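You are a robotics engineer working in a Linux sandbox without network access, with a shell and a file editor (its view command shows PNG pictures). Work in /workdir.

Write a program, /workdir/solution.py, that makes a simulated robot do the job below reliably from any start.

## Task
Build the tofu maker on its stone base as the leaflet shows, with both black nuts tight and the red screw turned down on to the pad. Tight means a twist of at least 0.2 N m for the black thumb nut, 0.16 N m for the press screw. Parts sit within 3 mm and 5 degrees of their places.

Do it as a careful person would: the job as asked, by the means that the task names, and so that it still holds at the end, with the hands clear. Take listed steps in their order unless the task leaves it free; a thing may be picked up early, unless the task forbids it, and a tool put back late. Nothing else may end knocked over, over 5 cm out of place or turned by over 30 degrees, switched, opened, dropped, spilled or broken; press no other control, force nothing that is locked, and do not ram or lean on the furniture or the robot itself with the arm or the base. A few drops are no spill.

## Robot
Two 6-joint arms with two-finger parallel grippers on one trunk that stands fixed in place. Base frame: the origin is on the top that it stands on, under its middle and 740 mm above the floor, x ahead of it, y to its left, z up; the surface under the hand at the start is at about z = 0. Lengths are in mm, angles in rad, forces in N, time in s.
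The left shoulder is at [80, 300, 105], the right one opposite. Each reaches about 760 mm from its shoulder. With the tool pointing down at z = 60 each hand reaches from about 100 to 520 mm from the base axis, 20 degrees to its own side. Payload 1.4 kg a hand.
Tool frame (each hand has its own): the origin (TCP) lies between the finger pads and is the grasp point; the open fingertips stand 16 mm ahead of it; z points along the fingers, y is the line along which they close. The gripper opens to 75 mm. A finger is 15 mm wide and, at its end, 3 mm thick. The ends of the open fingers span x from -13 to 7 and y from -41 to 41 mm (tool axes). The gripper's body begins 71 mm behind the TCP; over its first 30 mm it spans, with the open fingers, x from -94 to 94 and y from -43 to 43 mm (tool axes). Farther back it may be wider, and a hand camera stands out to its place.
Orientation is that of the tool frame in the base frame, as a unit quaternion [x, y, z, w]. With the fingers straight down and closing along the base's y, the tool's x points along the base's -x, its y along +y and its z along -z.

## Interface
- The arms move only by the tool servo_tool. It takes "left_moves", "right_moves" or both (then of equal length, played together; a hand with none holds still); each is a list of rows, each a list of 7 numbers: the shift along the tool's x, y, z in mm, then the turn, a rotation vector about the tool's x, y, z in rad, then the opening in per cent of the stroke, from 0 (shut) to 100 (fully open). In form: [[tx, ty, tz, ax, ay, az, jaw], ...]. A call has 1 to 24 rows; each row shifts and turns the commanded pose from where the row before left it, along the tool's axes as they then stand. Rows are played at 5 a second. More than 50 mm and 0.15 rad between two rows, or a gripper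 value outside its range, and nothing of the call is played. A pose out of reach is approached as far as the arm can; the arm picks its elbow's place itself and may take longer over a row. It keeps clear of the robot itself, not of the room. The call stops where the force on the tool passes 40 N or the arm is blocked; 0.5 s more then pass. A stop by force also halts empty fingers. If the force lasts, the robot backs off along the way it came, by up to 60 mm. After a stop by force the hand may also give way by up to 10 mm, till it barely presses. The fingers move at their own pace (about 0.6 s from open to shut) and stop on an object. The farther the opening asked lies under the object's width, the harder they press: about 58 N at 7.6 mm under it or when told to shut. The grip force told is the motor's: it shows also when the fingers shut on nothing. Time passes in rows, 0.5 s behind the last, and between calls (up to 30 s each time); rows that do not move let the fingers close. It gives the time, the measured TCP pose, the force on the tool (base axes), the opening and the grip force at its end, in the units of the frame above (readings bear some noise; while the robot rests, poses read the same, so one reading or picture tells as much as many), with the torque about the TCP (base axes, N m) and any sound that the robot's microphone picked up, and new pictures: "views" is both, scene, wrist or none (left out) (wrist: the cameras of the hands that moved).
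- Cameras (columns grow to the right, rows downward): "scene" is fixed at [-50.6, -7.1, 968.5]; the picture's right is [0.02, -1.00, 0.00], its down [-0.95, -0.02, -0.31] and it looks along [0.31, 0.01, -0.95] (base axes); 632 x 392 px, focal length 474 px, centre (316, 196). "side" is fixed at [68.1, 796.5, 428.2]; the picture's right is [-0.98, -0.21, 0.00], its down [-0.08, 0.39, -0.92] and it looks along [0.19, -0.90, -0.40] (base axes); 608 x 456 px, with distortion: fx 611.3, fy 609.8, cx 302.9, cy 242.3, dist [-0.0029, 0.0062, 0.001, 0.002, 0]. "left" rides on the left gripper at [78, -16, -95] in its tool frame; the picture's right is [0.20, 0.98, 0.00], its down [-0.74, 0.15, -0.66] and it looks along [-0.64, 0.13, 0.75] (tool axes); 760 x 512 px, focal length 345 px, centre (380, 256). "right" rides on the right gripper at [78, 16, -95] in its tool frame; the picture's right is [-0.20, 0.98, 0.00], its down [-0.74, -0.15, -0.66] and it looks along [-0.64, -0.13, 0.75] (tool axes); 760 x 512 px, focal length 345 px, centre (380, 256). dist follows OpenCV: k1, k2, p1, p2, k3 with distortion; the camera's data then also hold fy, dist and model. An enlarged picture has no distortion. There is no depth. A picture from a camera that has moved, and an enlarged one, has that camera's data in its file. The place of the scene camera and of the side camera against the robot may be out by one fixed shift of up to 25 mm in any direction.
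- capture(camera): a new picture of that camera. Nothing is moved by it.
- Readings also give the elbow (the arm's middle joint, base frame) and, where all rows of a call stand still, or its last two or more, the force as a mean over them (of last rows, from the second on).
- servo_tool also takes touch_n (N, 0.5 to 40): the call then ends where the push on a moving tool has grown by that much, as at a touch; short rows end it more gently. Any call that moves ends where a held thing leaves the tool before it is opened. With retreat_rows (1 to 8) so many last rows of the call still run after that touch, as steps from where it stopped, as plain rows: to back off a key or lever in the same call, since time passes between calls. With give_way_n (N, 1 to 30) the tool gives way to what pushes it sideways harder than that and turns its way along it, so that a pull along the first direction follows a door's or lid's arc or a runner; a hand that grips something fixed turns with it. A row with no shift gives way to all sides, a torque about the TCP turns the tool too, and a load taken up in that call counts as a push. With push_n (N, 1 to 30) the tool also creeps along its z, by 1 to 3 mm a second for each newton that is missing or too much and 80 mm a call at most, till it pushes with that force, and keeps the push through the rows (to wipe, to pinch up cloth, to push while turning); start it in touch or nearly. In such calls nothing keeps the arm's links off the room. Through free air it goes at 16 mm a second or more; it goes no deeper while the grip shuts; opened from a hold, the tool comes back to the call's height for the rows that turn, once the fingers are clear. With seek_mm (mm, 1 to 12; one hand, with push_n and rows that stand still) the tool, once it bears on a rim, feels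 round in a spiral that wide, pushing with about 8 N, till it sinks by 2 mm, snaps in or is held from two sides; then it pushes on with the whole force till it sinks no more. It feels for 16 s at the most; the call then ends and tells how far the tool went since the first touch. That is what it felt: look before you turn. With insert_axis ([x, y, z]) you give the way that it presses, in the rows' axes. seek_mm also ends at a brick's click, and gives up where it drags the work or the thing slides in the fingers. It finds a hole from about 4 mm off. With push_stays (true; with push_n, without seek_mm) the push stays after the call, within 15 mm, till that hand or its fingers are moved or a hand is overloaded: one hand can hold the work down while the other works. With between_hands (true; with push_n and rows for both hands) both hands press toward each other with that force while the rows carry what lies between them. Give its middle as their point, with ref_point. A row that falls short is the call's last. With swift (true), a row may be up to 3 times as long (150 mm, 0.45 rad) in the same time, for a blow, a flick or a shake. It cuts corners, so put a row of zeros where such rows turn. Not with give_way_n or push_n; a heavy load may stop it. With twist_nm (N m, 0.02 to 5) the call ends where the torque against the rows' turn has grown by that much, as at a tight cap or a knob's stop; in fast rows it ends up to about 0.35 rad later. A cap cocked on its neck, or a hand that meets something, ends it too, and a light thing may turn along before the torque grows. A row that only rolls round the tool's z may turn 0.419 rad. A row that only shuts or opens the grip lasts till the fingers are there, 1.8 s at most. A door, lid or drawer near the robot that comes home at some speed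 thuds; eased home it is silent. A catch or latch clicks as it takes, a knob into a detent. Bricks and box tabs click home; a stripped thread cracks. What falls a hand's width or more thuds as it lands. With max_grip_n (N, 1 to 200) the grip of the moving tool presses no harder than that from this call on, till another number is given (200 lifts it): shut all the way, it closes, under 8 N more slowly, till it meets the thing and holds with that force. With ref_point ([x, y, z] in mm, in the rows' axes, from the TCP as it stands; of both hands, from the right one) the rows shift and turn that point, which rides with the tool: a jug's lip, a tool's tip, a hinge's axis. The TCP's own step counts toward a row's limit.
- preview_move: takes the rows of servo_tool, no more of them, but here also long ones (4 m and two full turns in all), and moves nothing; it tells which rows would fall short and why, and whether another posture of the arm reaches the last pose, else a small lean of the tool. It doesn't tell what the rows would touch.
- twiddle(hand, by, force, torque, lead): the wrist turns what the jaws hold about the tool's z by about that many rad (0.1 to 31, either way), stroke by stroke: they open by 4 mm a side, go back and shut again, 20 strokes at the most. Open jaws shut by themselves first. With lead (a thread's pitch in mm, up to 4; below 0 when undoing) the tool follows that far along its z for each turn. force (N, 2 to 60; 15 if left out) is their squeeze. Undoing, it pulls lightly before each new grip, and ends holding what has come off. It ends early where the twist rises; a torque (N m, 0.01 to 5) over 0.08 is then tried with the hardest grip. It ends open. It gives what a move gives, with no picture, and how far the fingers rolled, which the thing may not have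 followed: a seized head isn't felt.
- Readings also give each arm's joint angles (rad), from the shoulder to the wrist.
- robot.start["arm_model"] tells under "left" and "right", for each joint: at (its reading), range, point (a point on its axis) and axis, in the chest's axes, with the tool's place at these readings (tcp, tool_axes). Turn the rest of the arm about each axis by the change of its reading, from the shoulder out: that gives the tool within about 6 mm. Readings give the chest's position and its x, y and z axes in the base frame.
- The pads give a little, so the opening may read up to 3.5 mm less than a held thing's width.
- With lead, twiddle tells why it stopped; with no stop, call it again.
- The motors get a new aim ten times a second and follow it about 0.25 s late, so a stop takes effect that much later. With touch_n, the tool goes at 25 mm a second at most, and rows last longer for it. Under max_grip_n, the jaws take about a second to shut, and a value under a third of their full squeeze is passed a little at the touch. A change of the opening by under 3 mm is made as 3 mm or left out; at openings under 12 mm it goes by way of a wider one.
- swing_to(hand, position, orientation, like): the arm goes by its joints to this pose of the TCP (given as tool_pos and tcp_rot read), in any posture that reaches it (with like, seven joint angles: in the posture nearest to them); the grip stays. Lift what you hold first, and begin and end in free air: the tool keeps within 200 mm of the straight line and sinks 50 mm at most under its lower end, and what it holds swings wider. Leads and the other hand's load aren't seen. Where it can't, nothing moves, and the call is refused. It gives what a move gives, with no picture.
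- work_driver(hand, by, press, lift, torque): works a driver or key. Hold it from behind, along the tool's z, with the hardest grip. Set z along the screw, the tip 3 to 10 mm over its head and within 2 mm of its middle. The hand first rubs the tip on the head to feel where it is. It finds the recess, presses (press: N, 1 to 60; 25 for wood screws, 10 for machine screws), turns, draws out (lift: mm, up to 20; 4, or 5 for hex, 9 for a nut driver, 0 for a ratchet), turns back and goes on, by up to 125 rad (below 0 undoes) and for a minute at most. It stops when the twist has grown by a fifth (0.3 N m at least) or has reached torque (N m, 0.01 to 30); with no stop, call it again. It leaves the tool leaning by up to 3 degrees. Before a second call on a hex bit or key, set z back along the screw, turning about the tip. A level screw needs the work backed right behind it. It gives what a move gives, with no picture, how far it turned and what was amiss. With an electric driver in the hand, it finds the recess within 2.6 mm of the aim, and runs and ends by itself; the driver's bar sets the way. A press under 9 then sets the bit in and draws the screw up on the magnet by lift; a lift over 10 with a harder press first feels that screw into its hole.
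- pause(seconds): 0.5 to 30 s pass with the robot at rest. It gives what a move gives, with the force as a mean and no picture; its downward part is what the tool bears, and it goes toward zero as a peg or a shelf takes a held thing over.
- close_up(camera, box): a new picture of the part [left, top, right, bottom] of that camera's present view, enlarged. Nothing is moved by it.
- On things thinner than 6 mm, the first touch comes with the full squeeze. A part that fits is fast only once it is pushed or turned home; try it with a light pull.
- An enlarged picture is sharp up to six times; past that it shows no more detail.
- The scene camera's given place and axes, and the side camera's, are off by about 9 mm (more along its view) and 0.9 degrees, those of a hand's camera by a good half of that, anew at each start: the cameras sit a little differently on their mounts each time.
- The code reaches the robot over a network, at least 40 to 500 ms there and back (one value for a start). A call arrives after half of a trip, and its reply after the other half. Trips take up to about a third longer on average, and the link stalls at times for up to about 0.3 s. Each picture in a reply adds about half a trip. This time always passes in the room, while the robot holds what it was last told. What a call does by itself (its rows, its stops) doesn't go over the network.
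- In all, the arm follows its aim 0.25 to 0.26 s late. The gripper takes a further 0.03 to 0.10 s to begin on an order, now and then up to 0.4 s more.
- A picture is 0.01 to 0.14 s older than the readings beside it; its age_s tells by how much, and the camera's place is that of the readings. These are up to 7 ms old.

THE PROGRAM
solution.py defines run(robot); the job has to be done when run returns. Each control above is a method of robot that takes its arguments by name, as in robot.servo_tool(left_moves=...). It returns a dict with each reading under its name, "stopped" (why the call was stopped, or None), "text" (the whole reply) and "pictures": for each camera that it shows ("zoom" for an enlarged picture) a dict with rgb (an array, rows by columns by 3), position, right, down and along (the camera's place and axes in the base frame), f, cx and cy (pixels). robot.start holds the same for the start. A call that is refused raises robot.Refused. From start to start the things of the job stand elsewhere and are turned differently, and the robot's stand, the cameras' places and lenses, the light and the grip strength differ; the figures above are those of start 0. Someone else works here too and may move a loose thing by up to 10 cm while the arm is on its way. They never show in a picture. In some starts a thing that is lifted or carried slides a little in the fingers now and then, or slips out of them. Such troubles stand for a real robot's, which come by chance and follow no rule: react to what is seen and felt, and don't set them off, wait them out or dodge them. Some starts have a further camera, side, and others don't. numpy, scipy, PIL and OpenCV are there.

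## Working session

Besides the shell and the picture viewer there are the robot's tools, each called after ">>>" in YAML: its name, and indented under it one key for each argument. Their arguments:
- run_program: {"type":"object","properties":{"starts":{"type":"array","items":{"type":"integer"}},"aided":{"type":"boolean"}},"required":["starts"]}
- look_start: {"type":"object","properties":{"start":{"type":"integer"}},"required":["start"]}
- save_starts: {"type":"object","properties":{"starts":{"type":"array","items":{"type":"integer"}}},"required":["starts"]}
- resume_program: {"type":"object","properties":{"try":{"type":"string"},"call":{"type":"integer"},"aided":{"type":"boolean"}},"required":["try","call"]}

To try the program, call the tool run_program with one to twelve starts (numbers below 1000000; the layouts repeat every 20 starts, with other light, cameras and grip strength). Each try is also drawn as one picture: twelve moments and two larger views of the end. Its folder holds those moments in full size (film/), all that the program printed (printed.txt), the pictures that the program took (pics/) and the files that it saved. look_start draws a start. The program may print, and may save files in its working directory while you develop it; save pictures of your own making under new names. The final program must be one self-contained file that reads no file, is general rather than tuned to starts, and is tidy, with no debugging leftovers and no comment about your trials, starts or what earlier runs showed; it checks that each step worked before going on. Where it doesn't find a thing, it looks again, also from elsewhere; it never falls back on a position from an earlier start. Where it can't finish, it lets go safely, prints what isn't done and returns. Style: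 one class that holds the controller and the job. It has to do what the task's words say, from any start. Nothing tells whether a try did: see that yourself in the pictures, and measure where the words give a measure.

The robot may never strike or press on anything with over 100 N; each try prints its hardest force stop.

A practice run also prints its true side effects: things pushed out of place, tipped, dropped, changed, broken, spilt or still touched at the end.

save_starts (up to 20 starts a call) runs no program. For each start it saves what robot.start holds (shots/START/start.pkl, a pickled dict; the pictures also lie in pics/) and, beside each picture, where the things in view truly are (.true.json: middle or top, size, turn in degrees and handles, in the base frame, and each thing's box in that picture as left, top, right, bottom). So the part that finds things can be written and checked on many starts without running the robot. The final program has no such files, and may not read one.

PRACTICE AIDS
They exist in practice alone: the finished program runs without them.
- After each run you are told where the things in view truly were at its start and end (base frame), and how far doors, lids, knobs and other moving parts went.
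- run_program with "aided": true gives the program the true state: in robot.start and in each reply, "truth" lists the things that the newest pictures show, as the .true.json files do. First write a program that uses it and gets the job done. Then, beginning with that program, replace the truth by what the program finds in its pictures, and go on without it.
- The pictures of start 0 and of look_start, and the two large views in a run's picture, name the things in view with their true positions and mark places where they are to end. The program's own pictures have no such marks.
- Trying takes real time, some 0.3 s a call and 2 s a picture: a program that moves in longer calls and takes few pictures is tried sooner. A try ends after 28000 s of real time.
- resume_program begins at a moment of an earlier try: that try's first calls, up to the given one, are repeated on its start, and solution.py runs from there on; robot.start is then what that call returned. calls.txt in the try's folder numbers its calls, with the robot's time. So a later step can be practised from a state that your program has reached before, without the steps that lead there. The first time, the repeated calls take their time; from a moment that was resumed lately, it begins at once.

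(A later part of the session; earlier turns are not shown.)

```bash
cd /workdir && cat src/a_math.py src/b_shape.py src/c_parts.py
```

```text
from types import SimpleNamespace

import cv2
import numpy as np
from scipy.linalg import block_diag
from scipy.spatial import ConvexHull
from scipy.spatial.transform import Rotation

X, Y, Z = np.eye(3)
DEG = np.pi / 180


# ---------------------------------------------------------------- rigid motions

def unit(v):
    v = np.asarray(v, float)
    return v / np.maximum(np.linalg.norm(v, axis=-1, keepdims=True), 1e-12)


def dot(a, b):
    return np.einsum("...i,...i->...", a, b)


def cross(a, b):
    a, b = np.asarray(a, float), np.asarray(b, float)
    return a[..., [1, 2, 0]] * b[..., [2, 0, 1]] - a[..., [2, 0, 1]] * b[..., [1, 2, 0]]


def turn(vector):
    return cv2.Rodrigues(np.asarray(vector, float))[0]


def turn_vector(matrix):
    return Rotation.from_matrix(matrix).as_rotvec()


def pose(place=(0, 0, 0), axes=None):
    T = np.eye(4)
    T[:3, 3] = place
    if axes is not None:
        T[:3, :3] = axes
    return T


def flat_pose(x, y, z=0.0, yaw=0.0):
    return pose((x, y, z), turn(Z * yaw))


def inverse(T):
    return pose(-T[:3, :3].T @ T[:3, 3], T[:3, :3].T)


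def apply(T, points):
    return np.asarray(points, float) @ T[:3, :3].T + T[:3, 3]


def nudged(T, step):
    """T after a shift and a turn along its own axes."""
    return T @ pose(step[:3], turn(step[3:]))


def between(A, B):
    """The shift and turn, along A's axes, that lead from A to B."""
    D = inverse(A) @ B
    return np.r_[D[:3, 3], turn_vector(D[:3, :3])]


def shifted(T, shift):
    return pose(T[:3, 3] + shift, T[:3, :3])


def yaw_of(T):
    return np.arctan2(T[1, 0], T[0, 0])


def wrap(angle, period=2 * np.pi):
    return (angle + period / 2) % period - period / 2


def spread(*sigmas):
    """A pose covariance from three sigmas in mm and three in degrees."""
    return np.diag((np.array(sigmas, float) * [1, 1, 1, DEG, DEG, DEG]) ** 2)



def carried(cov, T):
    """A pose covariance along a frame's axes, given along the axes of a frame that rides on it at T."""
    R = T[:3, :3].T
    M = np.block([[R, R @ cross(T[:3, 3], np.eye(3))], [np.zeros((3, 3)), R]])
    return M @ cov @ M.T

# ---------------------------------------------------------------- shapes
# A shape is a list of short edge pieces, which are matched with the pictures,
# and a list of convex solids, which hide what lies behind them.

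CONVEX, CONCAVE, TUBE = range(3)
PIECE_MM = 4.0


def new_shape():
    return SimpleNamespace(rows=[], solids=[], skins=[])


def add_pieces(shape, points, tangents, face_a, face_b, length, radius, kind, weight):
    n = len(points)
    vectors = [np.broadcast_to(v, (n, 3)) for v in (points, tangents, face_a, face_b)]
    shape.rows.append(np.hstack(vectors + [np.tile([length, radius, kind, weight], (n, 1))]))


def add_line(shape, start, end, face_a, face_b, radius=0.0, kind=CONVEX, weight=1.0):
    start, end = np.array(start, float), np.array(end, float)
    along = unit(end - start)
    length = np.linalg.norm(end - start) - 2 * (0.5 if kind == TUBE else radius + 0.3)
    n = max(1, round(length / PIECE_MM))
    offsets = ((np.arange(n) + 0.5) / n - 0.5) * length
    add_pieces(shape, (start + end) / 2 + offsets[:, None] * along, along, unit(face_a), unit(face_b),
               length / n, radius, kind, weight)


def add_rim(shape, centre, size, face_a, face_b, radius=0.0, kind=CONVEX, weight=1.0):
    """A level circle; its two faces are given as (outward, upward)."""
    n = int(np.clip(round(size * 2), 8, 24))
    angles = (np.arange(n) + 0.5) * 2 * np.pi / n
    out = np.c_[np.cos(angles), np.sin(angles), np.zeros(n)]
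    a, b = (unit(out * face[0] + Z * face[1]) for face in (face_a, face_b))
    add_pieces(shape, centre + out * size, cross(Z, out), a, b, 2 * np.pi * size / n, radius, kind, weight)


def add_solid(shape, corners):
    """A convex solid: its planes, and points all along its edges."""
    corners = np.array(corners, float)
    hull = ConvexHull(corners)
    planes = hull.equations.round(6)
    skin = [corners[hull.vertices]]
    for face, neighbours in enumerate(hull.neighbors):
        for k, other in enumerate(neighbours):
            if face < other and planes[face, :3] @ planes[other, :3] < 0.9999:
                a, b = corners[np.delete(hull.simplices[face], k)]
                skin.append(np.linspace(a, b, int(np.linalg.norm(b - a) / 7) + 2)[1:-1])
    shape.solids.append(np.unique(planes, axis=0))
    shape.skins.append(np.vstack(skin))


def box_corners(low, high):
    return np.array([(x, y, z) for x in (low[0], high[0]) for y in (low[1], high[1]) for z in (low[2], high[2])], float)


def add_prism(shape, outline, axes, span, radius=0.0, weight=1.0):
    """The edges of a counter-clockwise outline, drawn out along the third axis."""
    u, v, w = axes
    corners = [u * a + v * b for a, b in outline]
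    sides = [unit(corners[(i + 1) % len(corners)] - c) for i, c in enumerate(corners)]
    normals = [u * (side @ v) - v * (side @ u) for side in sides]
    for i, corner in enumerate(corners):
        following = corners[(i + 1) % len(corners)]
        for level, face in zip(span, (-w, w)):
            add_line(shape, corner + w * level, following + w * level, normals[i], face, radius, weight=weight)
        convex = sides[i] @ normals[i - 1] < 0
        add_line(shape, corner + w * span[0], corner + w * span[1], normals[i - 1], normals[i],
                 radius if convex else 0.0, CONVEX if convex else CONCAVE, weight)


def add_box(shape, centre, size, radius=0.0, weight=1.0):
    """A box that stands on the given centre of its underside."""
    low = np.array(centre, float) - [size[0] / 2, size[1] / 2, 0]
    high = low + size
    outline = [(low[0], low[1]), (high[0], low[1]), (high[0], high[1]), (low[0], high[1])]
    add_prism(shape, outline, (X, Y, Z), (low[2], high[2]), radius, weight)
    add_solid(shape, box_corners(low, high))


def add_turned(shape, foot, profile, radius=0.0, weight=1.0):
    """An upright turned part, from its (radius, height) profile, bottom first."""
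    foot = np.array(foot, float)
    faces = [(0, -1)] + [unit([b[1] - a[1], a[0] - b[0]]) for a, b in zip(profile, profile[1:])] + [(0, 1)]
    for i, (size, height) in enumerate(profile):
        add_rim(shape, foot + Z * height, size, faces[i], faces[i + 1], radius, weight=weight)
    for (size, low), (next_size, high) in zip(profile, profile[1:]):
        if size == next_size:
            for side in (X, -X):
                add_line(shape, foot + Z * low, foot + Z * high, side, side, size, TUBE, weight)
    angles = np.arange(12) * np.pi / 6
    add_solid(shape, [foot + (size * np.cos(a), size * np.sin(a), height) for size, height in profile for a in angles])


def add_hole(shape, centre, size, up=1, weight=1.0):
    add_rim(shape, np.array(centre, float), size, (0, up), (-1, 0), weight=weight)


def ball_round(points):
    centre = (points.min(0) + points.max(0)) / 2
    return centre, np.linalg.norm(points - centre, axis=1).max()


def finished(shape):
    rows = np.vstack(shape.rows) if shape.rows else np.zeros((0, 16))
    skin = np.vstack(shape.skins)
    return SimpleNamespace(point=rows[:, 0:3], tangent=rows[:, 3:6], face_a=rows[:, 6:9], face_b=rows[:, 9:12],
                           length=rows[:, 12], radius=rows[:, 13], kind=rows[:, 14], weight=rows[:, 15],
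                           solids=shape.solids, balls=[ball_round(s) for s in shape.skins],
                           skin=skin, ball=ball_round(skin))


def distance_to(shape, points, limit):
    """How near the points (in the shape's frame) come to its solids, up to the limit."""
    for planes, (centre, size) in zip(shape.solids, shape.balls):
        near = points[dot(points - centre, points - centre) < (size + max(limit, 0)) ** 2]
        if len(near):
            limit = min(limit, (near @ planes[:, :3].T + planes[:, 3]).max(1).min())
    return limit


def distance_between(a, pose_a, b, pose_b, limit):
    """The gap between two shapes, up to the limit; below 0 where they overlap."""
    T = inverse(pose_a) @ pose_b
    if np.linalg.norm(apply(T, b.ball[0]) - a.ball[0]) > a.ball[1] + b.ball[1] + max(limit, 0):
        return limit
    return distance_to(b, apply(inverse(T), a.skin), distance_to(a, apply(T, b.skin), limit))

# ---------------------------------------------------------------- the kit and the gripper
# Each part's frame lies in the middle of its underside, x along its length.

SLAB_TOP, POST_X, SHOULDER, POST_TOP = 32.0, 108.0, 142.0, 176.0
LONG_WALL_Y, SHORT_WALL_X, WALL_HEIGHT = 37.0, 61.0, 60.0


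def base_shape():
    s = new_shape()
    add_box(s, (0, 0, 0), (250, 130, SLAB_TOP), 3.0, 0.7)
    for side in (-1, 1):
        add_turned(s, (side * POST_X, 0, 0), [(7.5, SLAB_TOP), (7.5, SHOULDER)])
        add_turned(s, (side * POST_X, 0, 0), [(4, SHOULDER), (4, POST_TOP - 1), (3, POST_TOP)])
        add_turned(s, (side * 30, 0, SLAB_TOP), [(4, 0), (4, 7.5), (2.5, 9)])
        add_box(s, (0, side * 46.7, SLAB_TOP), (90, 5, 7.3), 1.0, 0.6)
        for end in (-1, 1):
            add_box(s, (end * 89, side * LONG_WALL_Y, SLAB_TOP), (5, 20, 7.3), 1.0, 0.6)
    return finished(s)


def plate_shape():
    s = new_shape()
    add_box(s, (0, 0, 0), (108, 60, 12), 0.6)
    for side in (-1, 1):
        add_hole(s, (side * 30, 0, 12), 4.8)
        for k in range(-3, 4):
            add_hole(s, (k * 15, side * 18, 12), 1.8)
    return finished(s)


def wall_shape(length, notch_x, notches_up):
    end, inner, outer, top, floor = length / 2, notch_x - 6.5, notch_x + 6.5, WALL_HEIGHT, 29.5
    half = [(end, 0), (end, top), (outer, top), (outer, floor), (inner, floor), (inner, top)]
    ring = half + [(-x, z) for x, z in half[::-1]]
    blocks = [(-end, end, 0, floor), (-inner, inner, floor, top), (outer, end, floor, top), (-end, -outer, floor, top)]
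    if not notches_up:
        ring = [(x, top - z) for x, z in ring[::-1]]
        blocks = [(a, b, top - high, top - low) for a, b, low, high in blocks]
    s = new_shape()
    add_prism(s, ring, (X, Z, Y), (-6, 6), 0.6)
    for a, b, low, high in blocks:
        add_solid(s, box_corners((a, -6, low), (b, 6, high)))
    return finished(s)


def board_shape():
    s = new_shape()
    add_box(s, (0, 0, 0), (107, 59, 12), 2.0)
    add_box(s, (0, 0, 12), (148, 22, 20), 2.0)
    add_turned(s, (0, 0, 32), [(4, 0), (4, 6.5), (2.5, 8)])
    return finished(s)


def pad_shape():
    s = new_shape()
    add_turned(s, (0, 0, 0), [(14, 0), (14, 14.5), (12.5, 16)])
    return finished(s)


def beam_shape():
    s = new_shape()
    add_box(s, (0, 0, 0), (246, 30, 20))
    for x, size in ((-POST_X, 4.6), (0, 5.3), (POST_X, 4.6)):
        add_hole(s, (x, 0, 20), size, weight=2.0)
    return finished(s)


def nut_shape():
    s = new_shape()
    add_turned(s, (0, 0, 0), [(9, 0), (9, 4)], weight=0.5)
    add_turned(s, (0, 0, 0), [(12.8, 4), (12.8, 16)])
    add_hole(s, (0, 0, 16), 4.2)
    return finished(s)


def screw_shape():
    s = new_shape()
    add_turned(s, (0, 0, 0), [(4.7, 0), (4.7, 52)], weight=0.7)
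    angles = (np.arange(48) + 0.5) * np.pi / 24
    size, rate = 19.25 + 2.6 * np.cos(6 * angles), -15.6 * np.sin(6 * angles)
    out = np.c_[np.cos(angles), np.sin(angles), np.zeros(48)]
    tangent = unit(out * rate[:, None] + cross(Z, out) * size[:, None])
    for height, face, radius in ((52, -Z, 0.5), (70, Z, 1.0)):
        add_pieces(s, out * size[:, None] + Z * height, tangent, cross(tangent, Z), face, 2.9, radius, CONVEX, 1.0)
    for lobe in range(6):
        axes = turn(Z * lobe * np.pi / 3)
        for side in (X, -X):
            add_line(s, axes @ (17.6, 0, 52), axes @ (17.6, 0, 69), side, side, 4.25, TUBE)
        lump = [(0, -8), (0, 8), (14, -8), (14, 8), (21.5, -1.5), (21.5, 1.5)]
        add_solid(s, [axes @ (x, y, z) for x, y in lump for z in (52, 70)])
    return finished(s)


def block_shape(size):
    s = new_shape()
    add_box(s, (0, 0, 0), size)
    return finished(s)


def hull_shape(*hulls):
    s = new_shape()
    for corners in hulls:
        add_solid(s, corners)
    return finished(s)


def finger_shape(side):
    """A finger with its pad in the plane y = 0."""
    s = new_shape()
    flip = np.array([1, side, 1])
    tip_in, tip_out, tip_back = (5.7, 0, 14.9), (5.7, 2.8, 14.9), (-6.9, 0, 14.9)
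    knee, root_out, root_in, heel = (5.9, 7.5, -12.1), (5.8, 19.8, -41.1), (12.4, 2.8, -41.1), (-46.5, 1.8, -31.1)
    for start, end, faces in ((tip_in, root_in, (X, -Y)), (tip_out, knee, (X, Y)), (knee, root_out, (X, Y)),
                              (tip_in, tip_out, (X, Z)), (tip_in, tip_back, (-Y, Z)), (tip_back, heel, (-Y, Z - X))):
        start, end = flip * start, flip * end
        along = unit(end - start)
        add_line(s, start, end, *(flip * face - along * (flip * face @ along) for face in faces))
    levels = [(16, -7, 7, 0, 3), (-11, -29, 8, 0, 7.5), (-34, -50, 10, 1, 18), (-50, -76, 12, 1, 26), (-71, -94, 14, 1, 33)]
    for pair in zip(levels, levels[1:]):
        add_solid(s, [flip * (x, y, z) for z, back, front, inner, outer in pair
                      for x in (back, front) for y in (inner, outer)])
    return finished(s)


def palm_shape():
    angles = np.arange(8) * np.pi / 4
    motor = [(-44 + 34 * np.cos(a), 34 * np.sin(a), z) for a in angles for z in (-90, -200)]
    return hull_shape(box_corners((-94, -43, -92), (7, 43, -71)), box_corners((-90, -17, -112), (-70, 17, -90)), motor)


def lens_shape(side):
    """The hand camera on its stalk; side is the sign of its y."""
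    axes = np.array([[-0.203 * side, 0.979, 0], [-0.738, -0.153 * side, -0.657], [-0.643, -0.133 * side, 0.754]])
    cube = box_corners((-12, -12, -25), (12, 12, 0)) @ axes + (78, 16 * side, -95)
    stalk = np.vstack([box_corners((-6, -6, -6), (6, 6, 6)) + end for end in ((-15, 0, -135), (80, 17 * side, -112))])
    return hull_shape(cube, stalk)


FINGERS = {side: finger_shape(side) for side in (1, -1)}
PALM = palm_shape()
LENSES = {"left": lens_shape(-1), "right": lens_shape(1)}
SHAPES = {"base": base_shape(), "plate": plate_shape(), "board": board_shape(), "pad": pad_shape(),
          "long wall": wall_shape(170, SHORT_WALL_X, True), "short wall": wall_shape(120, LONG_WALL_Y, False),
          "beam": beam_shape(), "nut": nut_shape(), "screw": screw_shape(), "stand": block_shape((50, 50, 32)),
          "rack": hull_shape(box_corners((-30, -84, 0), (30, 84, 20)))}
```

```bash
cd /workdir && cat src/d_fit.py src/e_arm.py
```

```text
# ---------------------------------------------------------------- fitting shapes to pictures

def new_frame(local, parent=None, shape=None, margin=0.0):
    """A rigid frame; its shape hides what lies within the margin (mm) round it."""
    return SimpleNamespace(local=local, parent=parent, shape=shape, margin=margin)


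def chain(frame):
    return [] if frame is None else chain(frame.parent) + [frame]


def world(frame):
    return frame.local if frame.parent is None else world(frame.parent) @ frame.local


def camera_pose(picture):
    axes = np.c_[picture["right"], picture["down"], picture["along"]]
    return pose(picture["position"], Rotation.from_matrix(axes).as_matrix())


def new_view(picture, frame):
    rgb = np.ascontiguousarray(picture["rgb"])
    f, cx, cy = picture["f"], picture["cx"] - 0.5, picture["cy"] - 0.5
    if "dist" in picture:
        lens = np.array([[f, 0, cx], [0, picture.get("fy", f), cy], [0, 0, 1]])
        rgb = cv2.undistort(rgb, lens, np.array(picture["dist"], float), None,
                            np.array([[f, 0, cx], [0, f, cy], [0, 0, 1]]))
    smooth = cv2.GaussianBlur(rgb.astype(np.float32), (0, 0), 0.6)
    slopes = [cv2.Scharr(smooth, cv2.CV_32F, *way, scale=1 / 32) for way in ((1, 0), (0, 1))]
    return SimpleNamespace(rgb=rgb, smooth=smooth, slopes=slopes, f=f, centre=np.array([cx, cy]),
                           size=np.array(rgb.shape[1::-1]), frame=frame)


def project(view, points):
    """The pixels of points that are given in the camera's frame."""
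    return view.centre + view.f * points[..., :2] / np.maximum(points[..., 2:], 1.0)


def pixels_of(view, points):
    return project(view, apply(inverse(world(view.frame)), points))


def sample(image, pixels):
    flat = pixels.reshape(len(pixels), -1, 2).astype(np.float32)
    values = cv2.remap(image, flat, None, cv2.INTER_LINEAR, borderMode=cv2.BORDER_REPLICATE)
    return values.reshape(pixels.shape[:-1] + image.shape[2:])


def hidden(points, eye, blockers, own=None):
    """Which of the points (world frame) lie behind a solid as seen from the eye."""
    out = np.zeros(len(points), bool)
    for body in blockers:
        back = inverse(world(body))
        start = apply(back, points)
        ray = apply(back, eye) - start
        squared = dot(ray, ray)
        grown = -0.3 if body is own else body.margin - 0.3
        for planes, (centre, size) in zip(body.shape.solids, body.shape.balls):
            nearest = start + ray * np.clip(dot(centre - start, ray) / squared, 0, 1)[:, None] - centre
            near = np.flatnonzero(~out & (dot(nearest, nearest) < (size + 2 * abs(grown)) ** 2))
            if len(near):
                height = start[near] @ planes[:, :3].T + planes[:, 3] - grown
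                rate = ray[near] @ planes[:, :3].T
                crossing = -height / np.where(np.abs(rate) < 1e-9, 1e-9, rate)
                enters = np.where(rate <= -1e-9, crossing, 0).max(1)
                leaves = np.where(rate > -1e-9, crossing, 1).min(1)
                out[near] = np.maximum(enters, 0) < np.minimum(leaves, 1)
    return out


def outline(view, body, blockers):
    """The edge pieces of a body that a view should show, and how they lie in it."""
    s = body.shape
    T, camera = world(body), world(view.frame)
    toward = unit(apply(inverse(T), camera[:3, 3]) - s.point)
    front_a, front_b = dot(s.face_a, toward), dot(s.face_b, toward)
    middle = unit(s.face_a + s.face_b)
    across = unit(cross(s.tangent, toward))
    tube = s.kind == TUBE
    crease = ~tube & (front_a > 0) & (front_b > 0)
    limb = tube | (s.kind == CONVEX) & ((front_a > 0) != (front_b > 0))
    across *= np.where(tube, middle[:, 0], np.where(dot(across, middle) < 0, -1, 1))[:, None]
    inset = np.where(tube, 0, s.radius / (1 + dot(s.face_a, s.face_b)))[:, None] * (s.face_a + s.face_b)
    local = s.point - inset + s.radius[:, None] * np.where(crease[:, None], middle, across)
    to_camera = inverse(camera) @ T
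    points = apply(to_camera, local)
    pixel = project(view, points)
    run = project(view, points + s.tangent @ to_camera[:3, :3].T * 0.1) - pixel
    length = np.linalg.norm(run, axis=1) * 10 * s.length
    keep = np.flatnonzero((crease | limb) & (points[:, 2] > 15) & (length > 0.5)
                          & (pixel > 3).all(1) & (pixel < view.size - 4).all(1))
    surface = np.where(tube[:, None], local, s.point)
    keep = keep[~hidden(apply(T, surface[keep]), camera[:3, 3], blockers, body)]
    along = unit(run[keep])
    normal = along[:, ::-1] * [1, -1]
    outward = project(view, points[keep] + across[keep] @ to_camera[:3, :3].T * 0.1) - pixel[keep]
    normal *= np.where(dot(normal, outward) < 0, -1, 1)[:, None]
    blur_mm = np.where(crease, 0.15 + 0.5 * s.radius, 0.12)[keep]
    return SimpleNamespace(view=view, body=body, index=keep, local=local[keep], pixel=pixel[keep], along=along,
                           normal=normal, length=length[keep], limb=limb[keep],
                           sigma=np.hypot(0.3, blur_mm * view.f / points[keep, 2]),
                           weight=(s.weight * np.where(crease, 0.5, 1) * np.minimum(length / 5, 1))[keep])


def find_edges(seen, reach):
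    """Adds to each piece the strongest image edges within reach along its normal."""
    steps = np.arange(-reach - 1, reach + 2, dtype=float)
    sideways = np.array([-0.36, -0.12, 0.12, 0.36]) * np.minimum(seen.length, 14)[:, None]
    spots = (seen.pixel[:, None, None] + steps[:, None, None] * seen.normal[:, None, None]
             + sideways[:, None, :, None] * seen.along[:, None, None])
    gx, gy = (sample(slope, spots).mean(2) for slope in seen.view.slopes)
    level = sample(seen.view.smooth, spots[:, :, 1]).mean(2)
    nx, ny = seen.normal[:, 0, None, None], seen.normal[:, 1, None, None]
    rise, drift = gx * nx + gy * ny, gx * ny - gy * nx
    slope = np.sqrt(dot(rise, rise))
    strength = np.sqrt(np.maximum(slope ** 2 - 3 * dot(drift, drift), 0)) / (level + 40)
    before, here, after = slope[:, :-2], slope[:, 1:-1], slope[:, 2:]
    strength = np.where((here > before) & (here >= after), strength[:, 1:-1], 0)
    offset = steps[1:-1] + np.clip(0.5 * (before - after) / np.minimum(before + after - 2 * here, -1e-6), -0.5, 0.5)
    best = np.argsort(-strength, axis=1)[:, :6]
    strength = np.take_along_axis(strength, best, 1)
    seen.offset = np.take_along_axis(offset, best, 1)
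    seen.strength = strength ** 2 / (strength ** 2 + 0.07 ** 2) * (strength > 0.02)


def sensitivity(seen, frames, way=None):
    """How far each piece moves along its normal, or another way (px), for small motions of the frames."""
    way = seen.normal if way is None else np.broadcast_to(way, seen.normal.shape)
    camera = world(seen.view.frame)
    points = apply(world(seen.body), seen.local)
    local = apply(inverse(camera), points)
    pull = np.c_[way, -dot(way, local[:, :2]) / local[:, 2]] * (seen.view.f / local[:, 2:])
    pull = pull @ camera[:3, :3].T
    rows = np.zeros((len(points), 6 * len(frames)))
    body_chain, camera_chain = ({id(f) for f in chain(end)} for end in (seen.body, seen.view.frame))
    for i, frame in enumerate(frames):
        sign = (id(frame) in body_chain) - (id(frame) in camera_chain)
        if sign:
            T = world(frame)
            rows[:, 6 * i:6 * i + 3] = sign * pull @ T[:3, :3]
            rows[:, 6 * i + 3:6 * i + 6] = sign * cross(points - T[:3, 3], pull) @ T[:3, :3]
    return rows


def look_for(views, bodies, blockers, reach):
    found = [outline(view, body, blockers) for view in views for body in bodies]
    found = [seen for seen in found if len(seen.index)]
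    for seen in found:
        find_edges(seen, reach)
    return found


def support(found):
    """How much of the expected edge length lies on image edges: (share, amount)."""
    hits = total = 0.0
    for seen in found:
        close = np.exp(-0.5 * (seen.offset / (seen.sigma[:, None] + 0.5)) ** 2)
        hits += seen.weight @ (np.sqrt(seen.strength) * close).max(1)
        total += seen.weight.sum()
    return hits / max(total, 1e-6), hits


def fit(views, bodies, blockers, frames, prior, widest=10.0, homes=None):
    """Moves the frames so that the bodies' edges meet the pictures' edges; gives their new covariance."""
    homes = homes or [frame.local for frame in frames]
    hessian = prior_weight = np.linalg.inv(prior)
    play = None
    while play is None or play > 0.3:
        found = [seen for seen in (outline(view, body, blockers) for view in views for body in bodies) if len(seen.index)]
        if not found:
            break
        rows = np.vstack([sensitivity(seen, frames) for seen in found])
        leeway = 1 + 2 * np.sqrt(dot(rows @ prior, rows))
        play = min(widest, np.percentile(leeway, 95)) if play is None else play * (0.7 if play > 3 else 0.5)
        for seen in found:
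            find_edges(seen, int(2.5 * play) + 3)
        offset, strength, sigma, weight = (np.concatenate([getattr(seen, key) for seen in found])
                                           for key in ("offset", "strength", "sigma", "weight"))
        home = np.concatenate([between(frame.local, start) for frame, start in zip(frames, homes)])
        step, leeway = np.zeros(rows.shape[1]), np.minimum(leeway, play)
        for shrink in (1.0, 1.0, 0.85, 0.85, 0.7, 0.6):
            width = np.hypot(sigma + 0.2, leeway * shrink)[:, None]
            odds = strength * np.exp(-0.5 * ((offset - (rows @ step)[:, None]) / width) ** 2)
            total = odds.sum(1) + 1e-9
            trust = 0.15 * weight * total / (total + 0.1) / (sigma ** 2 + (0.25 * leeway) ** 2)
            hessian = rows.T @ (rows * trust[:, None]) + prior_weight
            step = np.linalg.solve(hessian, rows.T @ (trust * dot(odds, offset) / total) + prior_weight @ home)
        for i, frame in enumerate(frames):
            frame.local = nudged(frame.local, step[6 * i:6 * i + 6])
    return np.linalg.inv(hessian)


def edge_distances(view):
    """For each of eight directions, how far each pixel lies from an image edge whose normal has that direction."""
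    if not hasattr(view, "distances"):
        gx, gy = view.slopes
        channel = np.argmax(gx ** 2 + gy ** 2, axis=2)[..., None]
        gain = 1000 / (view.smooth.mean(2) + 40)
        gx, gy = (np.take_along_axis(slope, channel, 2)[..., 0] * gain for slope in (gx, gy))
        edges = cv2.Canny(gx.astype(np.int16), gy.astype(np.int16), 18, 40, L2gradient=True) > 0
        angle = np.arctan2(gy, gx)
        masks = [edges & (np.abs(wrap(angle - k * np.pi / 8, np.pi)) < 0.3) for k in range(8)]
        view.distances = np.array([cv2.distanceTransform((~mask).astype(np.uint8), cv2.DIST_L2, 3) for mask in masks])
    return view.distances


def likely_steps(view, bodies, blockers, frames, prior, draws, count=4):
    """A few motions of the frames, drawn from the prior and bred on, that bring the bodies' edges near image edges."""
    found = [seen for seen in (outline(view, body, blockers) for body in bodies) if len(seen.index)]
    if not found:
        return []
    root = np.linalg.cholesky(prior)
    weight = np.concatenate([seen.weight / np.sqrt(seen.weight.sum()) for seen in found])
    chosen = draws.choice(len(weight), 300, p=weight / weight.sum())
    pixel, normal = (np.vstack([getattr(seen, key) for seen in found])[chosen] for key in ("pixel", "normal"))
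    rates = [np.vstack([sensitivity(seen, frames, way) for seen in found])[chosen] @ root for way in np.eye(2)]
    direction = np.round(np.arctan2(normal[:, 1], normal[:, 0]) / (np.pi / 8)).astype(int) % 8
    flock = draws.normal(size=(4000, len(prior)))
    for width, jitter in ((8, 0.35), (5, 0.2), (3.5, 0.1), (2.5, 0.05), (2, 0)):
        nearness = np.exp(-edge_distances(view) / width)
        nearness -= np.array([cv2.blur(layer, (61, 61)) for layer in nearness])
        u, v = (np.clip(pixel[:, k] + flock @ rates[k].T + 0.5, 0, view.size[k] - 1).astype(int) for k in (0, 1))
        flock = flock[np.argsort(0.0005 * dot(flock, flock) - nearness[direction, v, u].mean(1))[:60]]
        if jitter:
            flock = np.repeat(flock, 40, axis=0) + jitter * draws.normal(size=(2400, len(prior)))
    picks = []
    for draw in flock:
        if len(picks) < count and all(np.hypot(*(rate @ (draw - other) for rate in rates)).mean() > 4 for other in picks):
            picks.append(draw)
    return [root @ draw for draw in picks]


# ---------------------------------------------------------------- arm kinematics

JOINTS = [0, 1, 3, 4, 5, 6]
STROKE = 75.0

# The terms of an arm's error: for each joint an offset, a backlash, a sag and a passing play, then how the tool and
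# the arm's foot are set off. The readings are taken to be right about the TCP's place at the start.
OFFSET, BACKLASH, SAG, PLAY, TOOL, FOOT = (slice(6 * i, 6 * i + 6) for i in range(6))
ERROR_SIGMA = np.array([[0.6, 0.5, 0.6, 3.2, 2.0, 2.8], [0.08, 0.03, 0.03, 0.04, 0.08, 0.05],
                        [0.01, 0.3, 0.5, 0.6, 0.6, 0.1], [0.07, 0.06, 0.07, 0.1, 0.1, 0.1],
                        [40, 30, 40, 0.3, 0.3, 0.3], [50, 50, 50, 0.25, 0.25, 0.1]]).ravel() * DEG
ERROR_DRIFT = np.repeat([0.03, 0, 0.1, 0, 0.1, 0.3], 6) * ERROR_SIGMA


def new_linkage(start, hand):
    model = start["arm_model"][hand]
    chest = pose(start["chest position"], Rotation.from_matrix(np.array(start["chest axes"]).T).as_matrix())
    tool = pose(model["tcp"], Rotation.from_matrix(np.array(model["tool_axes"]).T).as_matrix())
    return SimpleNamespace(at=np.array(model["at"])[JOINTS], range=np.array(model["range"])[JOINTS],
                           point=apply(chest, np.array(model["point"])[JOINTS]), tool=chest @ tool,
                           axis=unit(np.array(model["axis"])[JOINTS] @ chest[:3, :3].T))


def forward(linkage, angles):
    """The tool's pose, and a point and the direction of each joint's axis."""
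    T, points, axes = np.eye(4), [], []
    for point, axis, change in zip(linkage.point, linkage.axis, angles - linkage.at):
        points.append(T[:3, :3] @ point + T[:3, 3])
        axes.append(T[:3, :3] @ axis)
        R = turn(axis * change)
        T = T @ pose(point - R @ point, R)
    return T @ linkage.tool, np.array(points), np.array(axes)


def gap(A, B):
    """The shift and the turn, along the base's axes, that lead from A to B."""
    return np.r_[B[:3, 3] - A[:3, 3], turn_vector(B[:3, :3] @ A[:3, :3].T)]


def jacobian(T, points, axes):
    return np.vstack([cross(axes, T[:3, 3] - points).T, axes.T])


def solve_joints(linkage, goal, angles):
    """The joint angles nearest to the given ones that reach the goal, or None."""
    scale = np.array([1, 1, 1, 200, 200, 200])
    for _ in range(25):
        T, points, axes = forward(linkage, angles)
        miss = gap(T, goal) * scale
        if np.abs(miss).max() < 0.01:
            return angles
        J = jacobian(T, points, axes) * scale[:, None]
        step = np.linalg.solve(J.T @ J + 10 * np.eye(6), J.T @ miss)
        angles = angles + step * min(1, 0.5 / np.abs(step).max())
    return None


def hand_pose(place, heading, lean=0.0):
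    """Fingers down, the hand camera looking toward the heading, the fingers leaning that way (both in rad)."""
    return pose(place, turn(Z * heading) @ turn(-Y * lean) @ np.diag([-1.0, 1, -1]))


def read_pose(reply, hand):
    return pose(reply[hand + "_tool_pos"], Rotation.from_quat(reply[hand + "_tcp_rot"]).as_matrix())


def read_joints(reply, hand):
    return np.array(reply[hand + "_joint angles"])[JOINTS]


def new_arm(start, hand):
    """Angles are as read, way is each joint's last direction, and a joint rests within band of its aim less droop."""
    tool = new_frame(read_pose(start, hand))
    error = np.zeros(len(ERROR_SIGMA))
    error[BACKLASH] = np.array([-0.1, 0, 0, -0.02, -0.07, -0.02]) * DEG
    return SimpleNamespace(
        hand=hand, linkage=new_linkage(start, hand), tool=tool, command=tool.local, error=error, foot=np.eye(4),
        camera=new_frame(inverse(tool.local) @ camera_pose(start["pictures"][hand]), tool),
        fingers=[new_frame(np.eye(4), tool, FINGERS[side], 1.5) for side in (1, -1)],
        palm=new_frame(np.eye(4), tool, PALM, 2.0), lens=new_frame(np.eye(4), tool, LENSES[hand]),
        angles=read_joints(start, hand), way=np.zeros(6), droop=np.zeros(6), band=np.full(6, 0.45 * DEG),
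        jaw=STROKE, opening=STROKE, force=np.zeros(3), torque=np.zeros(3), held=None)


def error_terms(arm, angles, way):
    """The matrix that turns an arm's error terms into joint angle errors."""
    T, points, axes = forward(arm.linkage, angles)
    load = dot(cross(apply(T, (-44, 0, -90)) - points, -Z), axes) / 300
    return np.hstack([np.eye(6), np.diag(way), np.diag(load), np.eye(6), np.zeros((6, 12))])


def foot_error(arm):
    """The motion, in the base frame, by which the whole arm is set off."""
    R = turn(arm.error[FOOT][3:])
    home, bent = (forward(arm.linkage, arm.linkage.at + way * arm.error[OFFSET])[0][:3, 3] for way in (0, 1))
    return pose(home + arm.error[FOOT][:3] - R @ bent, R)


def set_error(arm, error):
    arm.error = error
    arm.foot = foot_error(arm)
    arm.tool.local = true_pose(arm, arm.angles, arm.way)


def true_pose(arm, angles, way=np.zeros(6)):
    """Where the tool truly is at these readings."""
    bent = forward(arm.linkage, angles + error_terms(arm, angles, way) @ arm.error)[0]
    return nudged(arm.foot @ bent, arm.error[TOOL])


def error_effect(arm):
    """How the tool's true pose, along its own axes, changes with the arm's error terms."""
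    terms = error_terms(arm, arm.angles, arm.way)
    now, home = forward(arm.linkage, arm.angles + terms @ arm.error), forward(arm.linkage, arm.linkage.at + arm.error[OFFSET])
    effect = jacobian(*now) @ terms
    effect[:3, OFFSET] -= jacobian(*home)[:3]
    effect[:, FOOT] = np.eye(6)
    effect[:3, FOOT][:, 3:] = cross(np.eye(3), now[0][:3, 3] - home[0][:3, 3]).T
    effect = np.kron(np.eye(2), arm.tool.local[:3, :3].T) @ effect
    effect[:, TOOL] = np.eye(6)
    return effect


def angles_for(arm, goal, near=None, margin=1.5 * DEG):
    """The readings at which the tool is truly at the goal, or None if that is out of the joints' range."""
    if near is None:
        offset = goal[:3, 3] - arm.linkage.point[0]
        bearing = np.arctan2(offset[1], offset[0])
        twist = wrap(np.arctan2(-goal[1, 0], -goal[0, 0]) - bearing)
        senses = np.sign(arm.linkage.axis[[0, 5], 2])
        near = np.array([bearing * senses[0], 0.4, 1.5, 1.0, np.pi / 2, twist * senses[1]])
    angles = solve_joints(arm.linkage, inverse(arm.foot) @ goal @ inverse(nudged(np.eye(4), arm.error[TOOL])), near)
    if angles is None:
        return None
    angles = angles - error_terms(arm, angles - arm.error[OFFSET], np.zeros(6)) @ arm.error
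    return angles if joint_room(arm, angles) > margin else None


def joint_room(arm, angles):
    return min((angles - arm.linkage.range[:, 0]).min(), (arm.linkage.range[:, 1] - angles).min())


def path_through(arm, poses, near):
    """The readings for each of a row of poses, or None if one is out of reach."""
    path = [near]
    for goal in poses:
        path.append(angles_for(arm, goal, path[-1]))
        if path[-1] is None:
            return None


def straight(start, goal, step=15.0):
    """Poses along the straight way to the goal."""
    way = gap(start, goal)
    count = int(max(np.linalg.norm(way[:3]), 150 * np.linalg.norm(way[3:])) / step) + 1
    return [pose(start[:3, 3] + way[:3] * s, turn(way[3:] * s) @ start[:3, :3]) for s in np.arange(1, count + 1) / count]


def paced(arm, path, pace):
    """The path at one entry a row: pace mm a row at the most, easing in and out."""
    poses = [forward(arm.linkage, angles)[0] for angles in path]
    steps = np.array([gap(a, b) for a, b in zip(poses, poses[1:])])
    rows = np.maximum(np.linalg.norm(steps[:, :3], axis=1) / pace, np.linalg.norm(steps[:, 3:], axis=1) / 0.12)
    run = np.r_[0, np.cumsum(rows + 1e-6)]
    rates = np.ones(int(np.ceil(run[-1])) + (2 if run[-1] > 1.5 else 0))
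    if len(rates) > 3:
        rates[0], rates[-2:] = 0.45, (0.6, 0.25)
    marks = np.cumsum(rates) / rates.sum() * run[-1]
    return np.column_stack([np.interp(marks, run, column) for column in np.asarray(path).T])


def aims_for(arm, path):
    """The joint aims that make the joints follow the path in spite of friction and backlash."""
    aim = solve_joints(arm.linkage, arm.command, arm.angles)
    lag = np.clip(aim - arm.angles - arm.droop, -2 * arm.band, 2 * arm.band)
    before, way, aims = arm.angles + arm.error[BACKLASH] * arm.way, arm.way.copy(), []
    for angles in path:
        step = angles - before
        moving = np.abs(step) > 0.02 * DEG
        way = np.where(moving, np.sign(step), way)
        firm = np.clip(0.7 + np.abs(angles - arm.angles) / (2 * DEG), 0, 1) * arm.band
        lag = np.where(moving, way * np.where(firm < arm.band, np.maximum(lag * way, firm), firm), lag)
        before = np.where(moving, angles, before)
        aims.append(angles - arm.error[BACKLASH] * way + arm.droop + lag)
    return aims
```

```bash
cd /workdir && cat src/g_core.py
```

```text
# ---------------------------------------------------------------- the controller and the job

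# How each part is held: its width and the TCP's height in it, the turns that it looks the same after, the hand's
# leans and its shifts along the part; then how high over its place it first meets something.
EVERY_WAY = range(0, 360, 15)
HOLDS = {
    "plate": SimpleNamespace(width=60, height=19.5, spins=(0, 180), leans=(0, 10, 20, 30), shifts=(0, -3), entry=9),
    "long wall": SimpleNamespace(width=12, height=56, spins=(0, 180), leans=(0, 10, 20), shifts=(0,), entry=12),
    "short wall": SimpleNamespace(width=12, height=56, spins=(0, 180), leans=(0, 4, 8), shifts=(26, 32), entry=60),
    "board": SimpleNamespace(width=22, height=32, spins=(0, 180), leans=(0, 10, 20), shifts=(0,), entry=12),
    "pad": SimpleNamespace(width=28, height=20, spins=EVERY_WAY, leans=(0, 10, 20), shifts=(0,), entry=8),
    "beam": SimpleNamespace(width=30, height=20, spins=(0, 180), leans=(15, 20, 25, 30), shifts=(0, -30), entry=34),
    "nut": SimpleNamespace(width=25.5, height=20, spins=EVERY_WAY, leans=(25,), shifts=(-4,), entry=14),
    "screw": SimpleNamespace(width=39, height=68, spins=range(0, 360, 60), leans=(30,), shifts=(-3,), entry=34)}

SEEN = 0.42
ON_TABLE = spread(0.15, 0.15, 0.02, 0.02, 0.02, 0.08)
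IN_HAND = spread(0.4, 0.1, 0.4, 0.15, 0.6, 0.15)


class Trouble(Exception):
    """A step cannot be finished."""


class TofuBuilder:
    def __init__(self, robot):
        self.robot = robot
        self.cov = np.zeros((0, 0))
        self.draws = np.random.default_rng(0)
        self.things = []
        self.obstacles = []
        self.arms = [new_arm(robot.start, hand) for hand in ("left", "right")]
        self.left, self.right = self.arms
        for arm in self.arms:
            self.enrol(arm, np.diag(ERROR_SIGMA ** 2))
        self.scene = new_frame(camera_pose(robot.start["pictures"]["scene"]))
        self.enrol(self.scene, spread(11, 11, 15, 0.7, 0.7, 0.7))
        self.note(robot.start)

    # ------------------------------------------------------------ what is believed
    # One Kalman filter holds the arms' errors, the scene camera's pose and the poses of all things.

    def enrol(self, owner, cov):
        owner.block = slice(len(self.cov), len(self.cov) + len(cov))
        self.cov = block_diag(self.cov, cov)

    def loosen(self, owner, cov):
        self.cov[owner.block, owner.block] += cov

    def add_thing(self, kind, place, cov):
        thing = new_frame(place, None, SHAPES[kind], 0.5)
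        thing.kind, thing.placed, thing.share = kind, False, 0.0
        self.enrol(thing, cov)
        self.things.append(thing)
        return thing

    def relocate(self, thing, place, cov, parent=None):
        """Starts a thing's estimate afresh."""
        thing.local, thing.parent = place, parent
        self.cov[thing.block, :] = self.cov[:, thing.block] = 0
        self.loosen(thing, cov)

    def note(self, reply):
        """Takes in the readings of a reply."""
        for arm in self.arms:
            read = read_joints(reply, arm.hand)
            angles = solve_joints(arm.linkage, read_pose(reply, arm.hand), read)
            angles = read if angles is None else angles
            change = angles - arm.angles
            arm.angles, arm.way = angles, np.clip(arm.way + change / (0.12 * DEG), -1, 1)
            kept = np.ones(len(arm.error))
            kept[PLAY] = np.exp(-np.abs(change) / (2 * DEG) - 0.15 * (np.abs(change).max() > 1e-5))
            self.cov[arm.block, :] *= kept[:, None]
            self.cov[:, arm.block] *= kept
            self.loosen(arm, np.diag((1 - kept ** 2) * ERROR_SIGMA ** 2 + np.abs(change).max() * ERROR_DRIFT ** 2))
            set_error(arm, arm.error * kept)
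            arm.opening = reply[arm.hand + "_opening"]
            arm.force, arm.torque = (np.array(reply[arm.hand + key]) for key in ("_wrist_force", "_ft_torque"))
            for finger, side in zip(arm.fingers, (1, -1)):
                finger.local = pose(Y * side * arm.opening / 2)

    def blockers(self):
        return self.things + [part for arm in self.arms for part in arm.fingers + [arm.palm]]

    def effect_on(self, frames):
        """How the frames' poses change with the filter's state."""
        effect = np.zeros((6 * len(frames), len(self.cov)))
        for i, frame in enumerate(frames):
            arm = next((arm for arm in self.arms if arm.tool is frame), None)
            effect[6 * i:6 * i + 6, (arm or frame).block] = error_effect(arm) if arm else np.eye(6)
        return effect

    def match(self, views, bodies, eye, start, search=0.0):
        """The best fit of bodies to views from a start; with search, also from that many sigmas off. Changes nothing."""
        frames, blockers = [eye] + bodies, self.blockers()
        homes = [frame.local for frame in frames]
        effect = self.effect_on(frames)
        prior = effect @ self.cov @ effect.T + 1e-10 * np.eye(len(effect))
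        best = None
        others = likely_steps(views[0], bodies, blockers, frames, prior * search ** 2, self.draws) if search else []
        for start in [start] + others:
            for frame, home, step in zip(frames, homes, np.resize(start, (len(frames), 6))):
                frame.local = nudged(home, step)
            cov = fit(views, bodies, blockers, frames, prior, 4 if start.any() else 10, homes)
            shares, amounts = np.array([support(look_for(views, [body], blockers, 3)) for body in bodies]).T
            moved = np.concatenate([between(home, frame.local) for home, frame in zip(homes, frames)])
            merit = np.sqrt(amounts) @ np.maximum(shares - 0.3, 0) - 0.02 * moved @ np.linalg.solve(prior, moved)
            if best is None or merit > best.merit:
                best = SimpleNamespace(merit=merit, shares=shares, amounts=amounts, moved=moved, cov=cov,
                                       prior=prior, effect=effect)
        for frame, home in zip(frames, homes):
            frame.local = home
        return best

    def observe(self, views):
        """Fits the things to one camera's views and updates the belief; gives the things that are where expected."""
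        blockers, eye = self.blockers(), views[0].frame.parent or views[0].frame
        lying = [thing for thing in self.things if thing.parent is None]
        bodies = [thing for thing in lying if sum(outline(view, thing, blockers).weight.sum() for view in views) > 4]
        for thing in lying:
            thing.share = 0.0
            self.loosen(thing, ON_TABLE)
        if not bodies:
            return []
        found = self.match(views, bodies, eye, np.zeros(6))
        unsure = np.sqrt(np.diag(found.prior)[3:6]).max() > 1 * DEG
        if unsure or np.average(found.shares, weights=found.amounts + 1e-6) < 0.55:
            found = self.match(views, bodies, eye, found.moved, 1.2 if unsure else 2.5)
        while True:
            for body, share in zip(bodies, found.shares):
                body.share = share
            if found.shares.min() >= SEEN:
                break
            keep = found.shares >= min(SEEN, found.shares.min() + 0.15)
            bodies = [body for body, kept in zip(bodies, keep) if kept]
            if not bodies:
                return []
            found = self.match(views, bodies, eye, found.moved.reshape(-1, 6)[np.r_[True, keep]])
        gain = np.linalg.solve(found.prior, found.effect @ self.cov).T
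        self.cov += gain @ (found.cov - found.prior) @ gain.T
        self.cov = (self.cov + self.cov.T) / 2
        self.correct(gain @ found.moved)
        return bodies

    def track(self, arm):
        """Fits what a hand holds to its newest picture; searches farther where it has slid in the fingers."""
        thing, views, blockers = arm.held, [arm.view], self.blockers()
        home = thing.local

        def trial(slide, prior):
            thing.local = nudged(np.eye(4), slide) @ home
            cov = fit(views, [thing], blockers, [thing], prior)
            return support(look_for(views, [thing], blockers, 3))[0], thing.local, cov

        best = trial(np.zeros(6), thing.slack + carried(IN_HAND, home))
        if best[0] < thing.usual - 0.08:
            slid = max((trial(np.array([x, 0, z, 0, tip * DEG, 0]), carried(spread(3, 0.5, 3, 1, 4, 1), home))
                        for x in (-7, 0, 7) for z in (-6, 0, 6, 12) for tip in (-10, 0, 10)), key=lambda t: t[0])
            best = slid if slid[0] > best[0] + 0.04 else best
        thing.share, thing.local, thing.slack = best if best[0] >= SEEN else (best[0], home, thing.slack)
        thing.usual += 0.5 * (max(thing.share, 0.6) - thing.usual)

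    def correct(self, step):
        for frame in self.things + [self.scene]:
            frame.local = nudged(frame.local, step[frame.block])
        for arm in self.arms:
            set_error(arm, arm.error + step[arm.block])

    def calibrate(self, arm, pictures):
        """Finds how the hand camera sits on its mount, from the open fingers in its pictures."""
        views = [new_view(picture, arm.camera) for picture in pictures]
        mount, prior = arm.camera.local, spread(4, 4, 8, 0.35, 0.35, 0.35)
        trials = []
        for shift in [np.zeros(3)] + [way * axis for axis in np.diag([5.0, 5, 10]) for way in (1, -1)]:
            arm.camera.local = nudged(mount, np.r_[shift, 0, 0, 0])
            fit(views, arm.fingers, [], [arm.camera], prior, 12, [mount])
            trials.append((support(look_for(views, arm.fingers, [], 3))[0], arm.camera.local))
        share, arm.camera.local = max(trials, key=lambda trial: trial[0])
        return share

    # ------------------------------------------------------------ moving

    def play(self, arm, aims, jaws=None, rest=0, look=False, **options):
        """Sends joint aims to the robot as rows, then rest rows that stand still; gives the last reply."""
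        jaws = [arm.jaw] * len(aims) if jaws is None else jaws
        poses = [arm.command] + [forward(arm.linkage, aim)[0] for aim in aims]
        poses += poses[-1:] * rest
        jaws = list(jaws) + [jaws[-1] if len(jaws) else arm.jaw] * rest
        rows = [[*map(float, between(a, b)), float(np.clip(100 * jaw / STROKE, 0, 100))]
                for a, b, jaw in zip(poses, poses[1:], jaws)]
        for first in range(0, len(rows), 24):
            last = min(first + 24, len(rows))
            views = {"views": "wrist"} if look and last == len(rows) else {}
            reply = self.robot.servo_tool(**{arm.hand + "_moves": rows[first:last]}, **views, **options)
            arm.command, arm.jaw = poses[last], jaws[last - 1]
            self.note(reply)
            if reply["stopped"] or "approached as far as" in reply["text"]:
                arm.command = read_pose(reply, arm.hand)
                arm.stopped = reply["stopped"] or "out of reach"
                return reply
        arm.stopped = None
        if look:
            arm.view = new_view(reply["pictures"][arm.hand], arm.camera)
            if arm.held:
                self.track(arm)
            arm.seen = self.observe([arm.view])
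        return reply

    def follow(self, arm, path, pace=30.0, look=False, free=True, **options):
        """Moves along a path of joint readings. In free air, learns how far the joints rest from their aims."""
        start = arm.angles
        aims = aims_for(arm, paced(arm, path, pace))
        reply = self.play(arm, aims, rest=1 if look else 0, look=look, **options)
        if free and not arm.stopped:
            sure = (np.abs(arm.angles - start) > 0.4 * DEG) & (np.abs(path[-1] - path[-2]) > 0.05 * DEG)
            way = np.sign(path[-1] - path[-2])
            surprise = np.where(sure, aims[-1] - arm.angles - arm.droop - arm.band * way, 0)
            arm.droop += 0.4 * surprise
            arm.band = np.clip(arm.band + 0.12 * surprise * way, 0.15 * DEG, 0.9 * DEG)
        return reply

    def glide(self, arm, goal, pace=20.0, **options):
        """Moves the tool straight to a true pose."""
        path = path_through(arm, straight(arm.tool.local, goal), arm.angles)
        if path is None:
            raise Trouble("a pose is out of the %s arm's reach" % arm.hand)
        return self.follow(arm, path, pace, **options)

    def look(self, arm):
        return self.play(arm, [], rest=1, look=True)

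    def set_jaw(self, arm, opening, rest=1, **options):
        arm.jaw = opening
        return self.play(arm, [], rest=1 + rest, **options)

    # ------------------------------------------------------------ keeping clear

    def clearance(self, arm, angles, opening, skip=(), load=None, limit=30.0):
        """How near hand, wrist and load (a shape and its pose in the tool) come to anything, up to the limit."""
        T = true_pose(arm, angles)
        parts = [(finger.shape, T @ pose(Y * side * opening / 2)) for finger, side in zip(arm.fingers, (1, -1))]
        parts += [(PALM, T), (arm.lens.shape, T)] + ([(load[0], T @ load[1])] if load else [])
        joints = apply(arm.foot, forward(arm.linkage, angles)[1])
        limbs = np.vstack([np.linspace(joints[2], joints[3], 7), joints[4:]])
        for shape, place in parts[2:]:
            limit = min(limit, apply(place, shape.skin)[:, 2].min())
        for body in self.things + self.obstacles:
            if body.parent is None and not any(body is other for other in skip):
                limit = distance_to(body.shape, apply(inverse(body.local), limbs), limit + 45) - 45
                for shape, place in parts:
                    limit = distance_between(body.shape, body.local, shape, place, limit)
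        return limit

    def lifted(self, arm, place, height, near):
        """The readings with the tool straight above a pose, leaning outward no more than it has to."""
        outward = unit((place[:3, 3] - arm.linkage.point[0]) * (1, 1, 0))
        for lean in np.arange(0, 60, 4) * DEG:
            goal = pose((*place[:2, 3], height), turn(cross(outward, Z) * lean) @ place[:3, :3])
            angles = angles_for(arm, goal, near, 3 * DEG)
            if angles is not None:
                return angles
        return None

    def rise(self, arm, angles, height):
        """The path straight up from a posture."""
        place, path = true_pose(arm, angles), [angles]
        for level in np.arange(height, place[2, 3] + 5, -20.0)[::-1]:
            path.append(self.lifted(arm, place, level, path[-1]))
            if path[-1] is None:
                return None
        return path

    def route(self, arm, goal):
        """Legs of a clear way to the goal readings: up, across and down, as low as can be."""
        load = arm.held and (arm.held.shape, arm.held.local)
        opening = max(arm.opening, arm.jaw)
        ends = [true_pose(arm, angles)[2, 3] for angles in (arm.angles, goal)]
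        best = (-np.inf, None)
        for height in [0] + list(np.arange(max(ends), 340, 25.0)):
            up, down = self.rise(arm, arm.angles, height), self.rise(arm, goal, height)
            if up and down:
                count = int(np.abs(down[-1] - up[-1]).max() / (2.5 * DEG)) + 2
                across = list(np.linspace(up[-1], down[-1], count))
                least = 18.0
                for angles in across[::-1]:
                    least = self.clearance(arm, angles, opening, (), load, least)
                    if least < best[0] + 1:
                        break
                if least >= best[0] + 1:
                    best = (least, [leg for leg in (up, across, down[::-1]) if len(leg) > 1])
                if least >= 17:
                    break
        if best[0] < 6:
            raise Trouble("the %s arm finds no clear way" % arm.hand)
        return best[1]

    def travel(self, arm, goal, look=False):
        """Goes to a true pose by a clear way."""
        angles = angles_for(arm, goal)
        if angles is None:
            raise Trouble("a pose is out of the %s arm's reach" % arm.hand)
        legs = self.route(arm, angles)
        for leg in legs:
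            self.follow(arm, np.array([arm.angles] + leg[1:]), 25.0 if arm.held else 35.0, look and leg is legs[-1])
            if arm.stopped:
                raise Trouble("the %s arm was stopped on its way: %s" % (arm.hand, arm.stopped))
```

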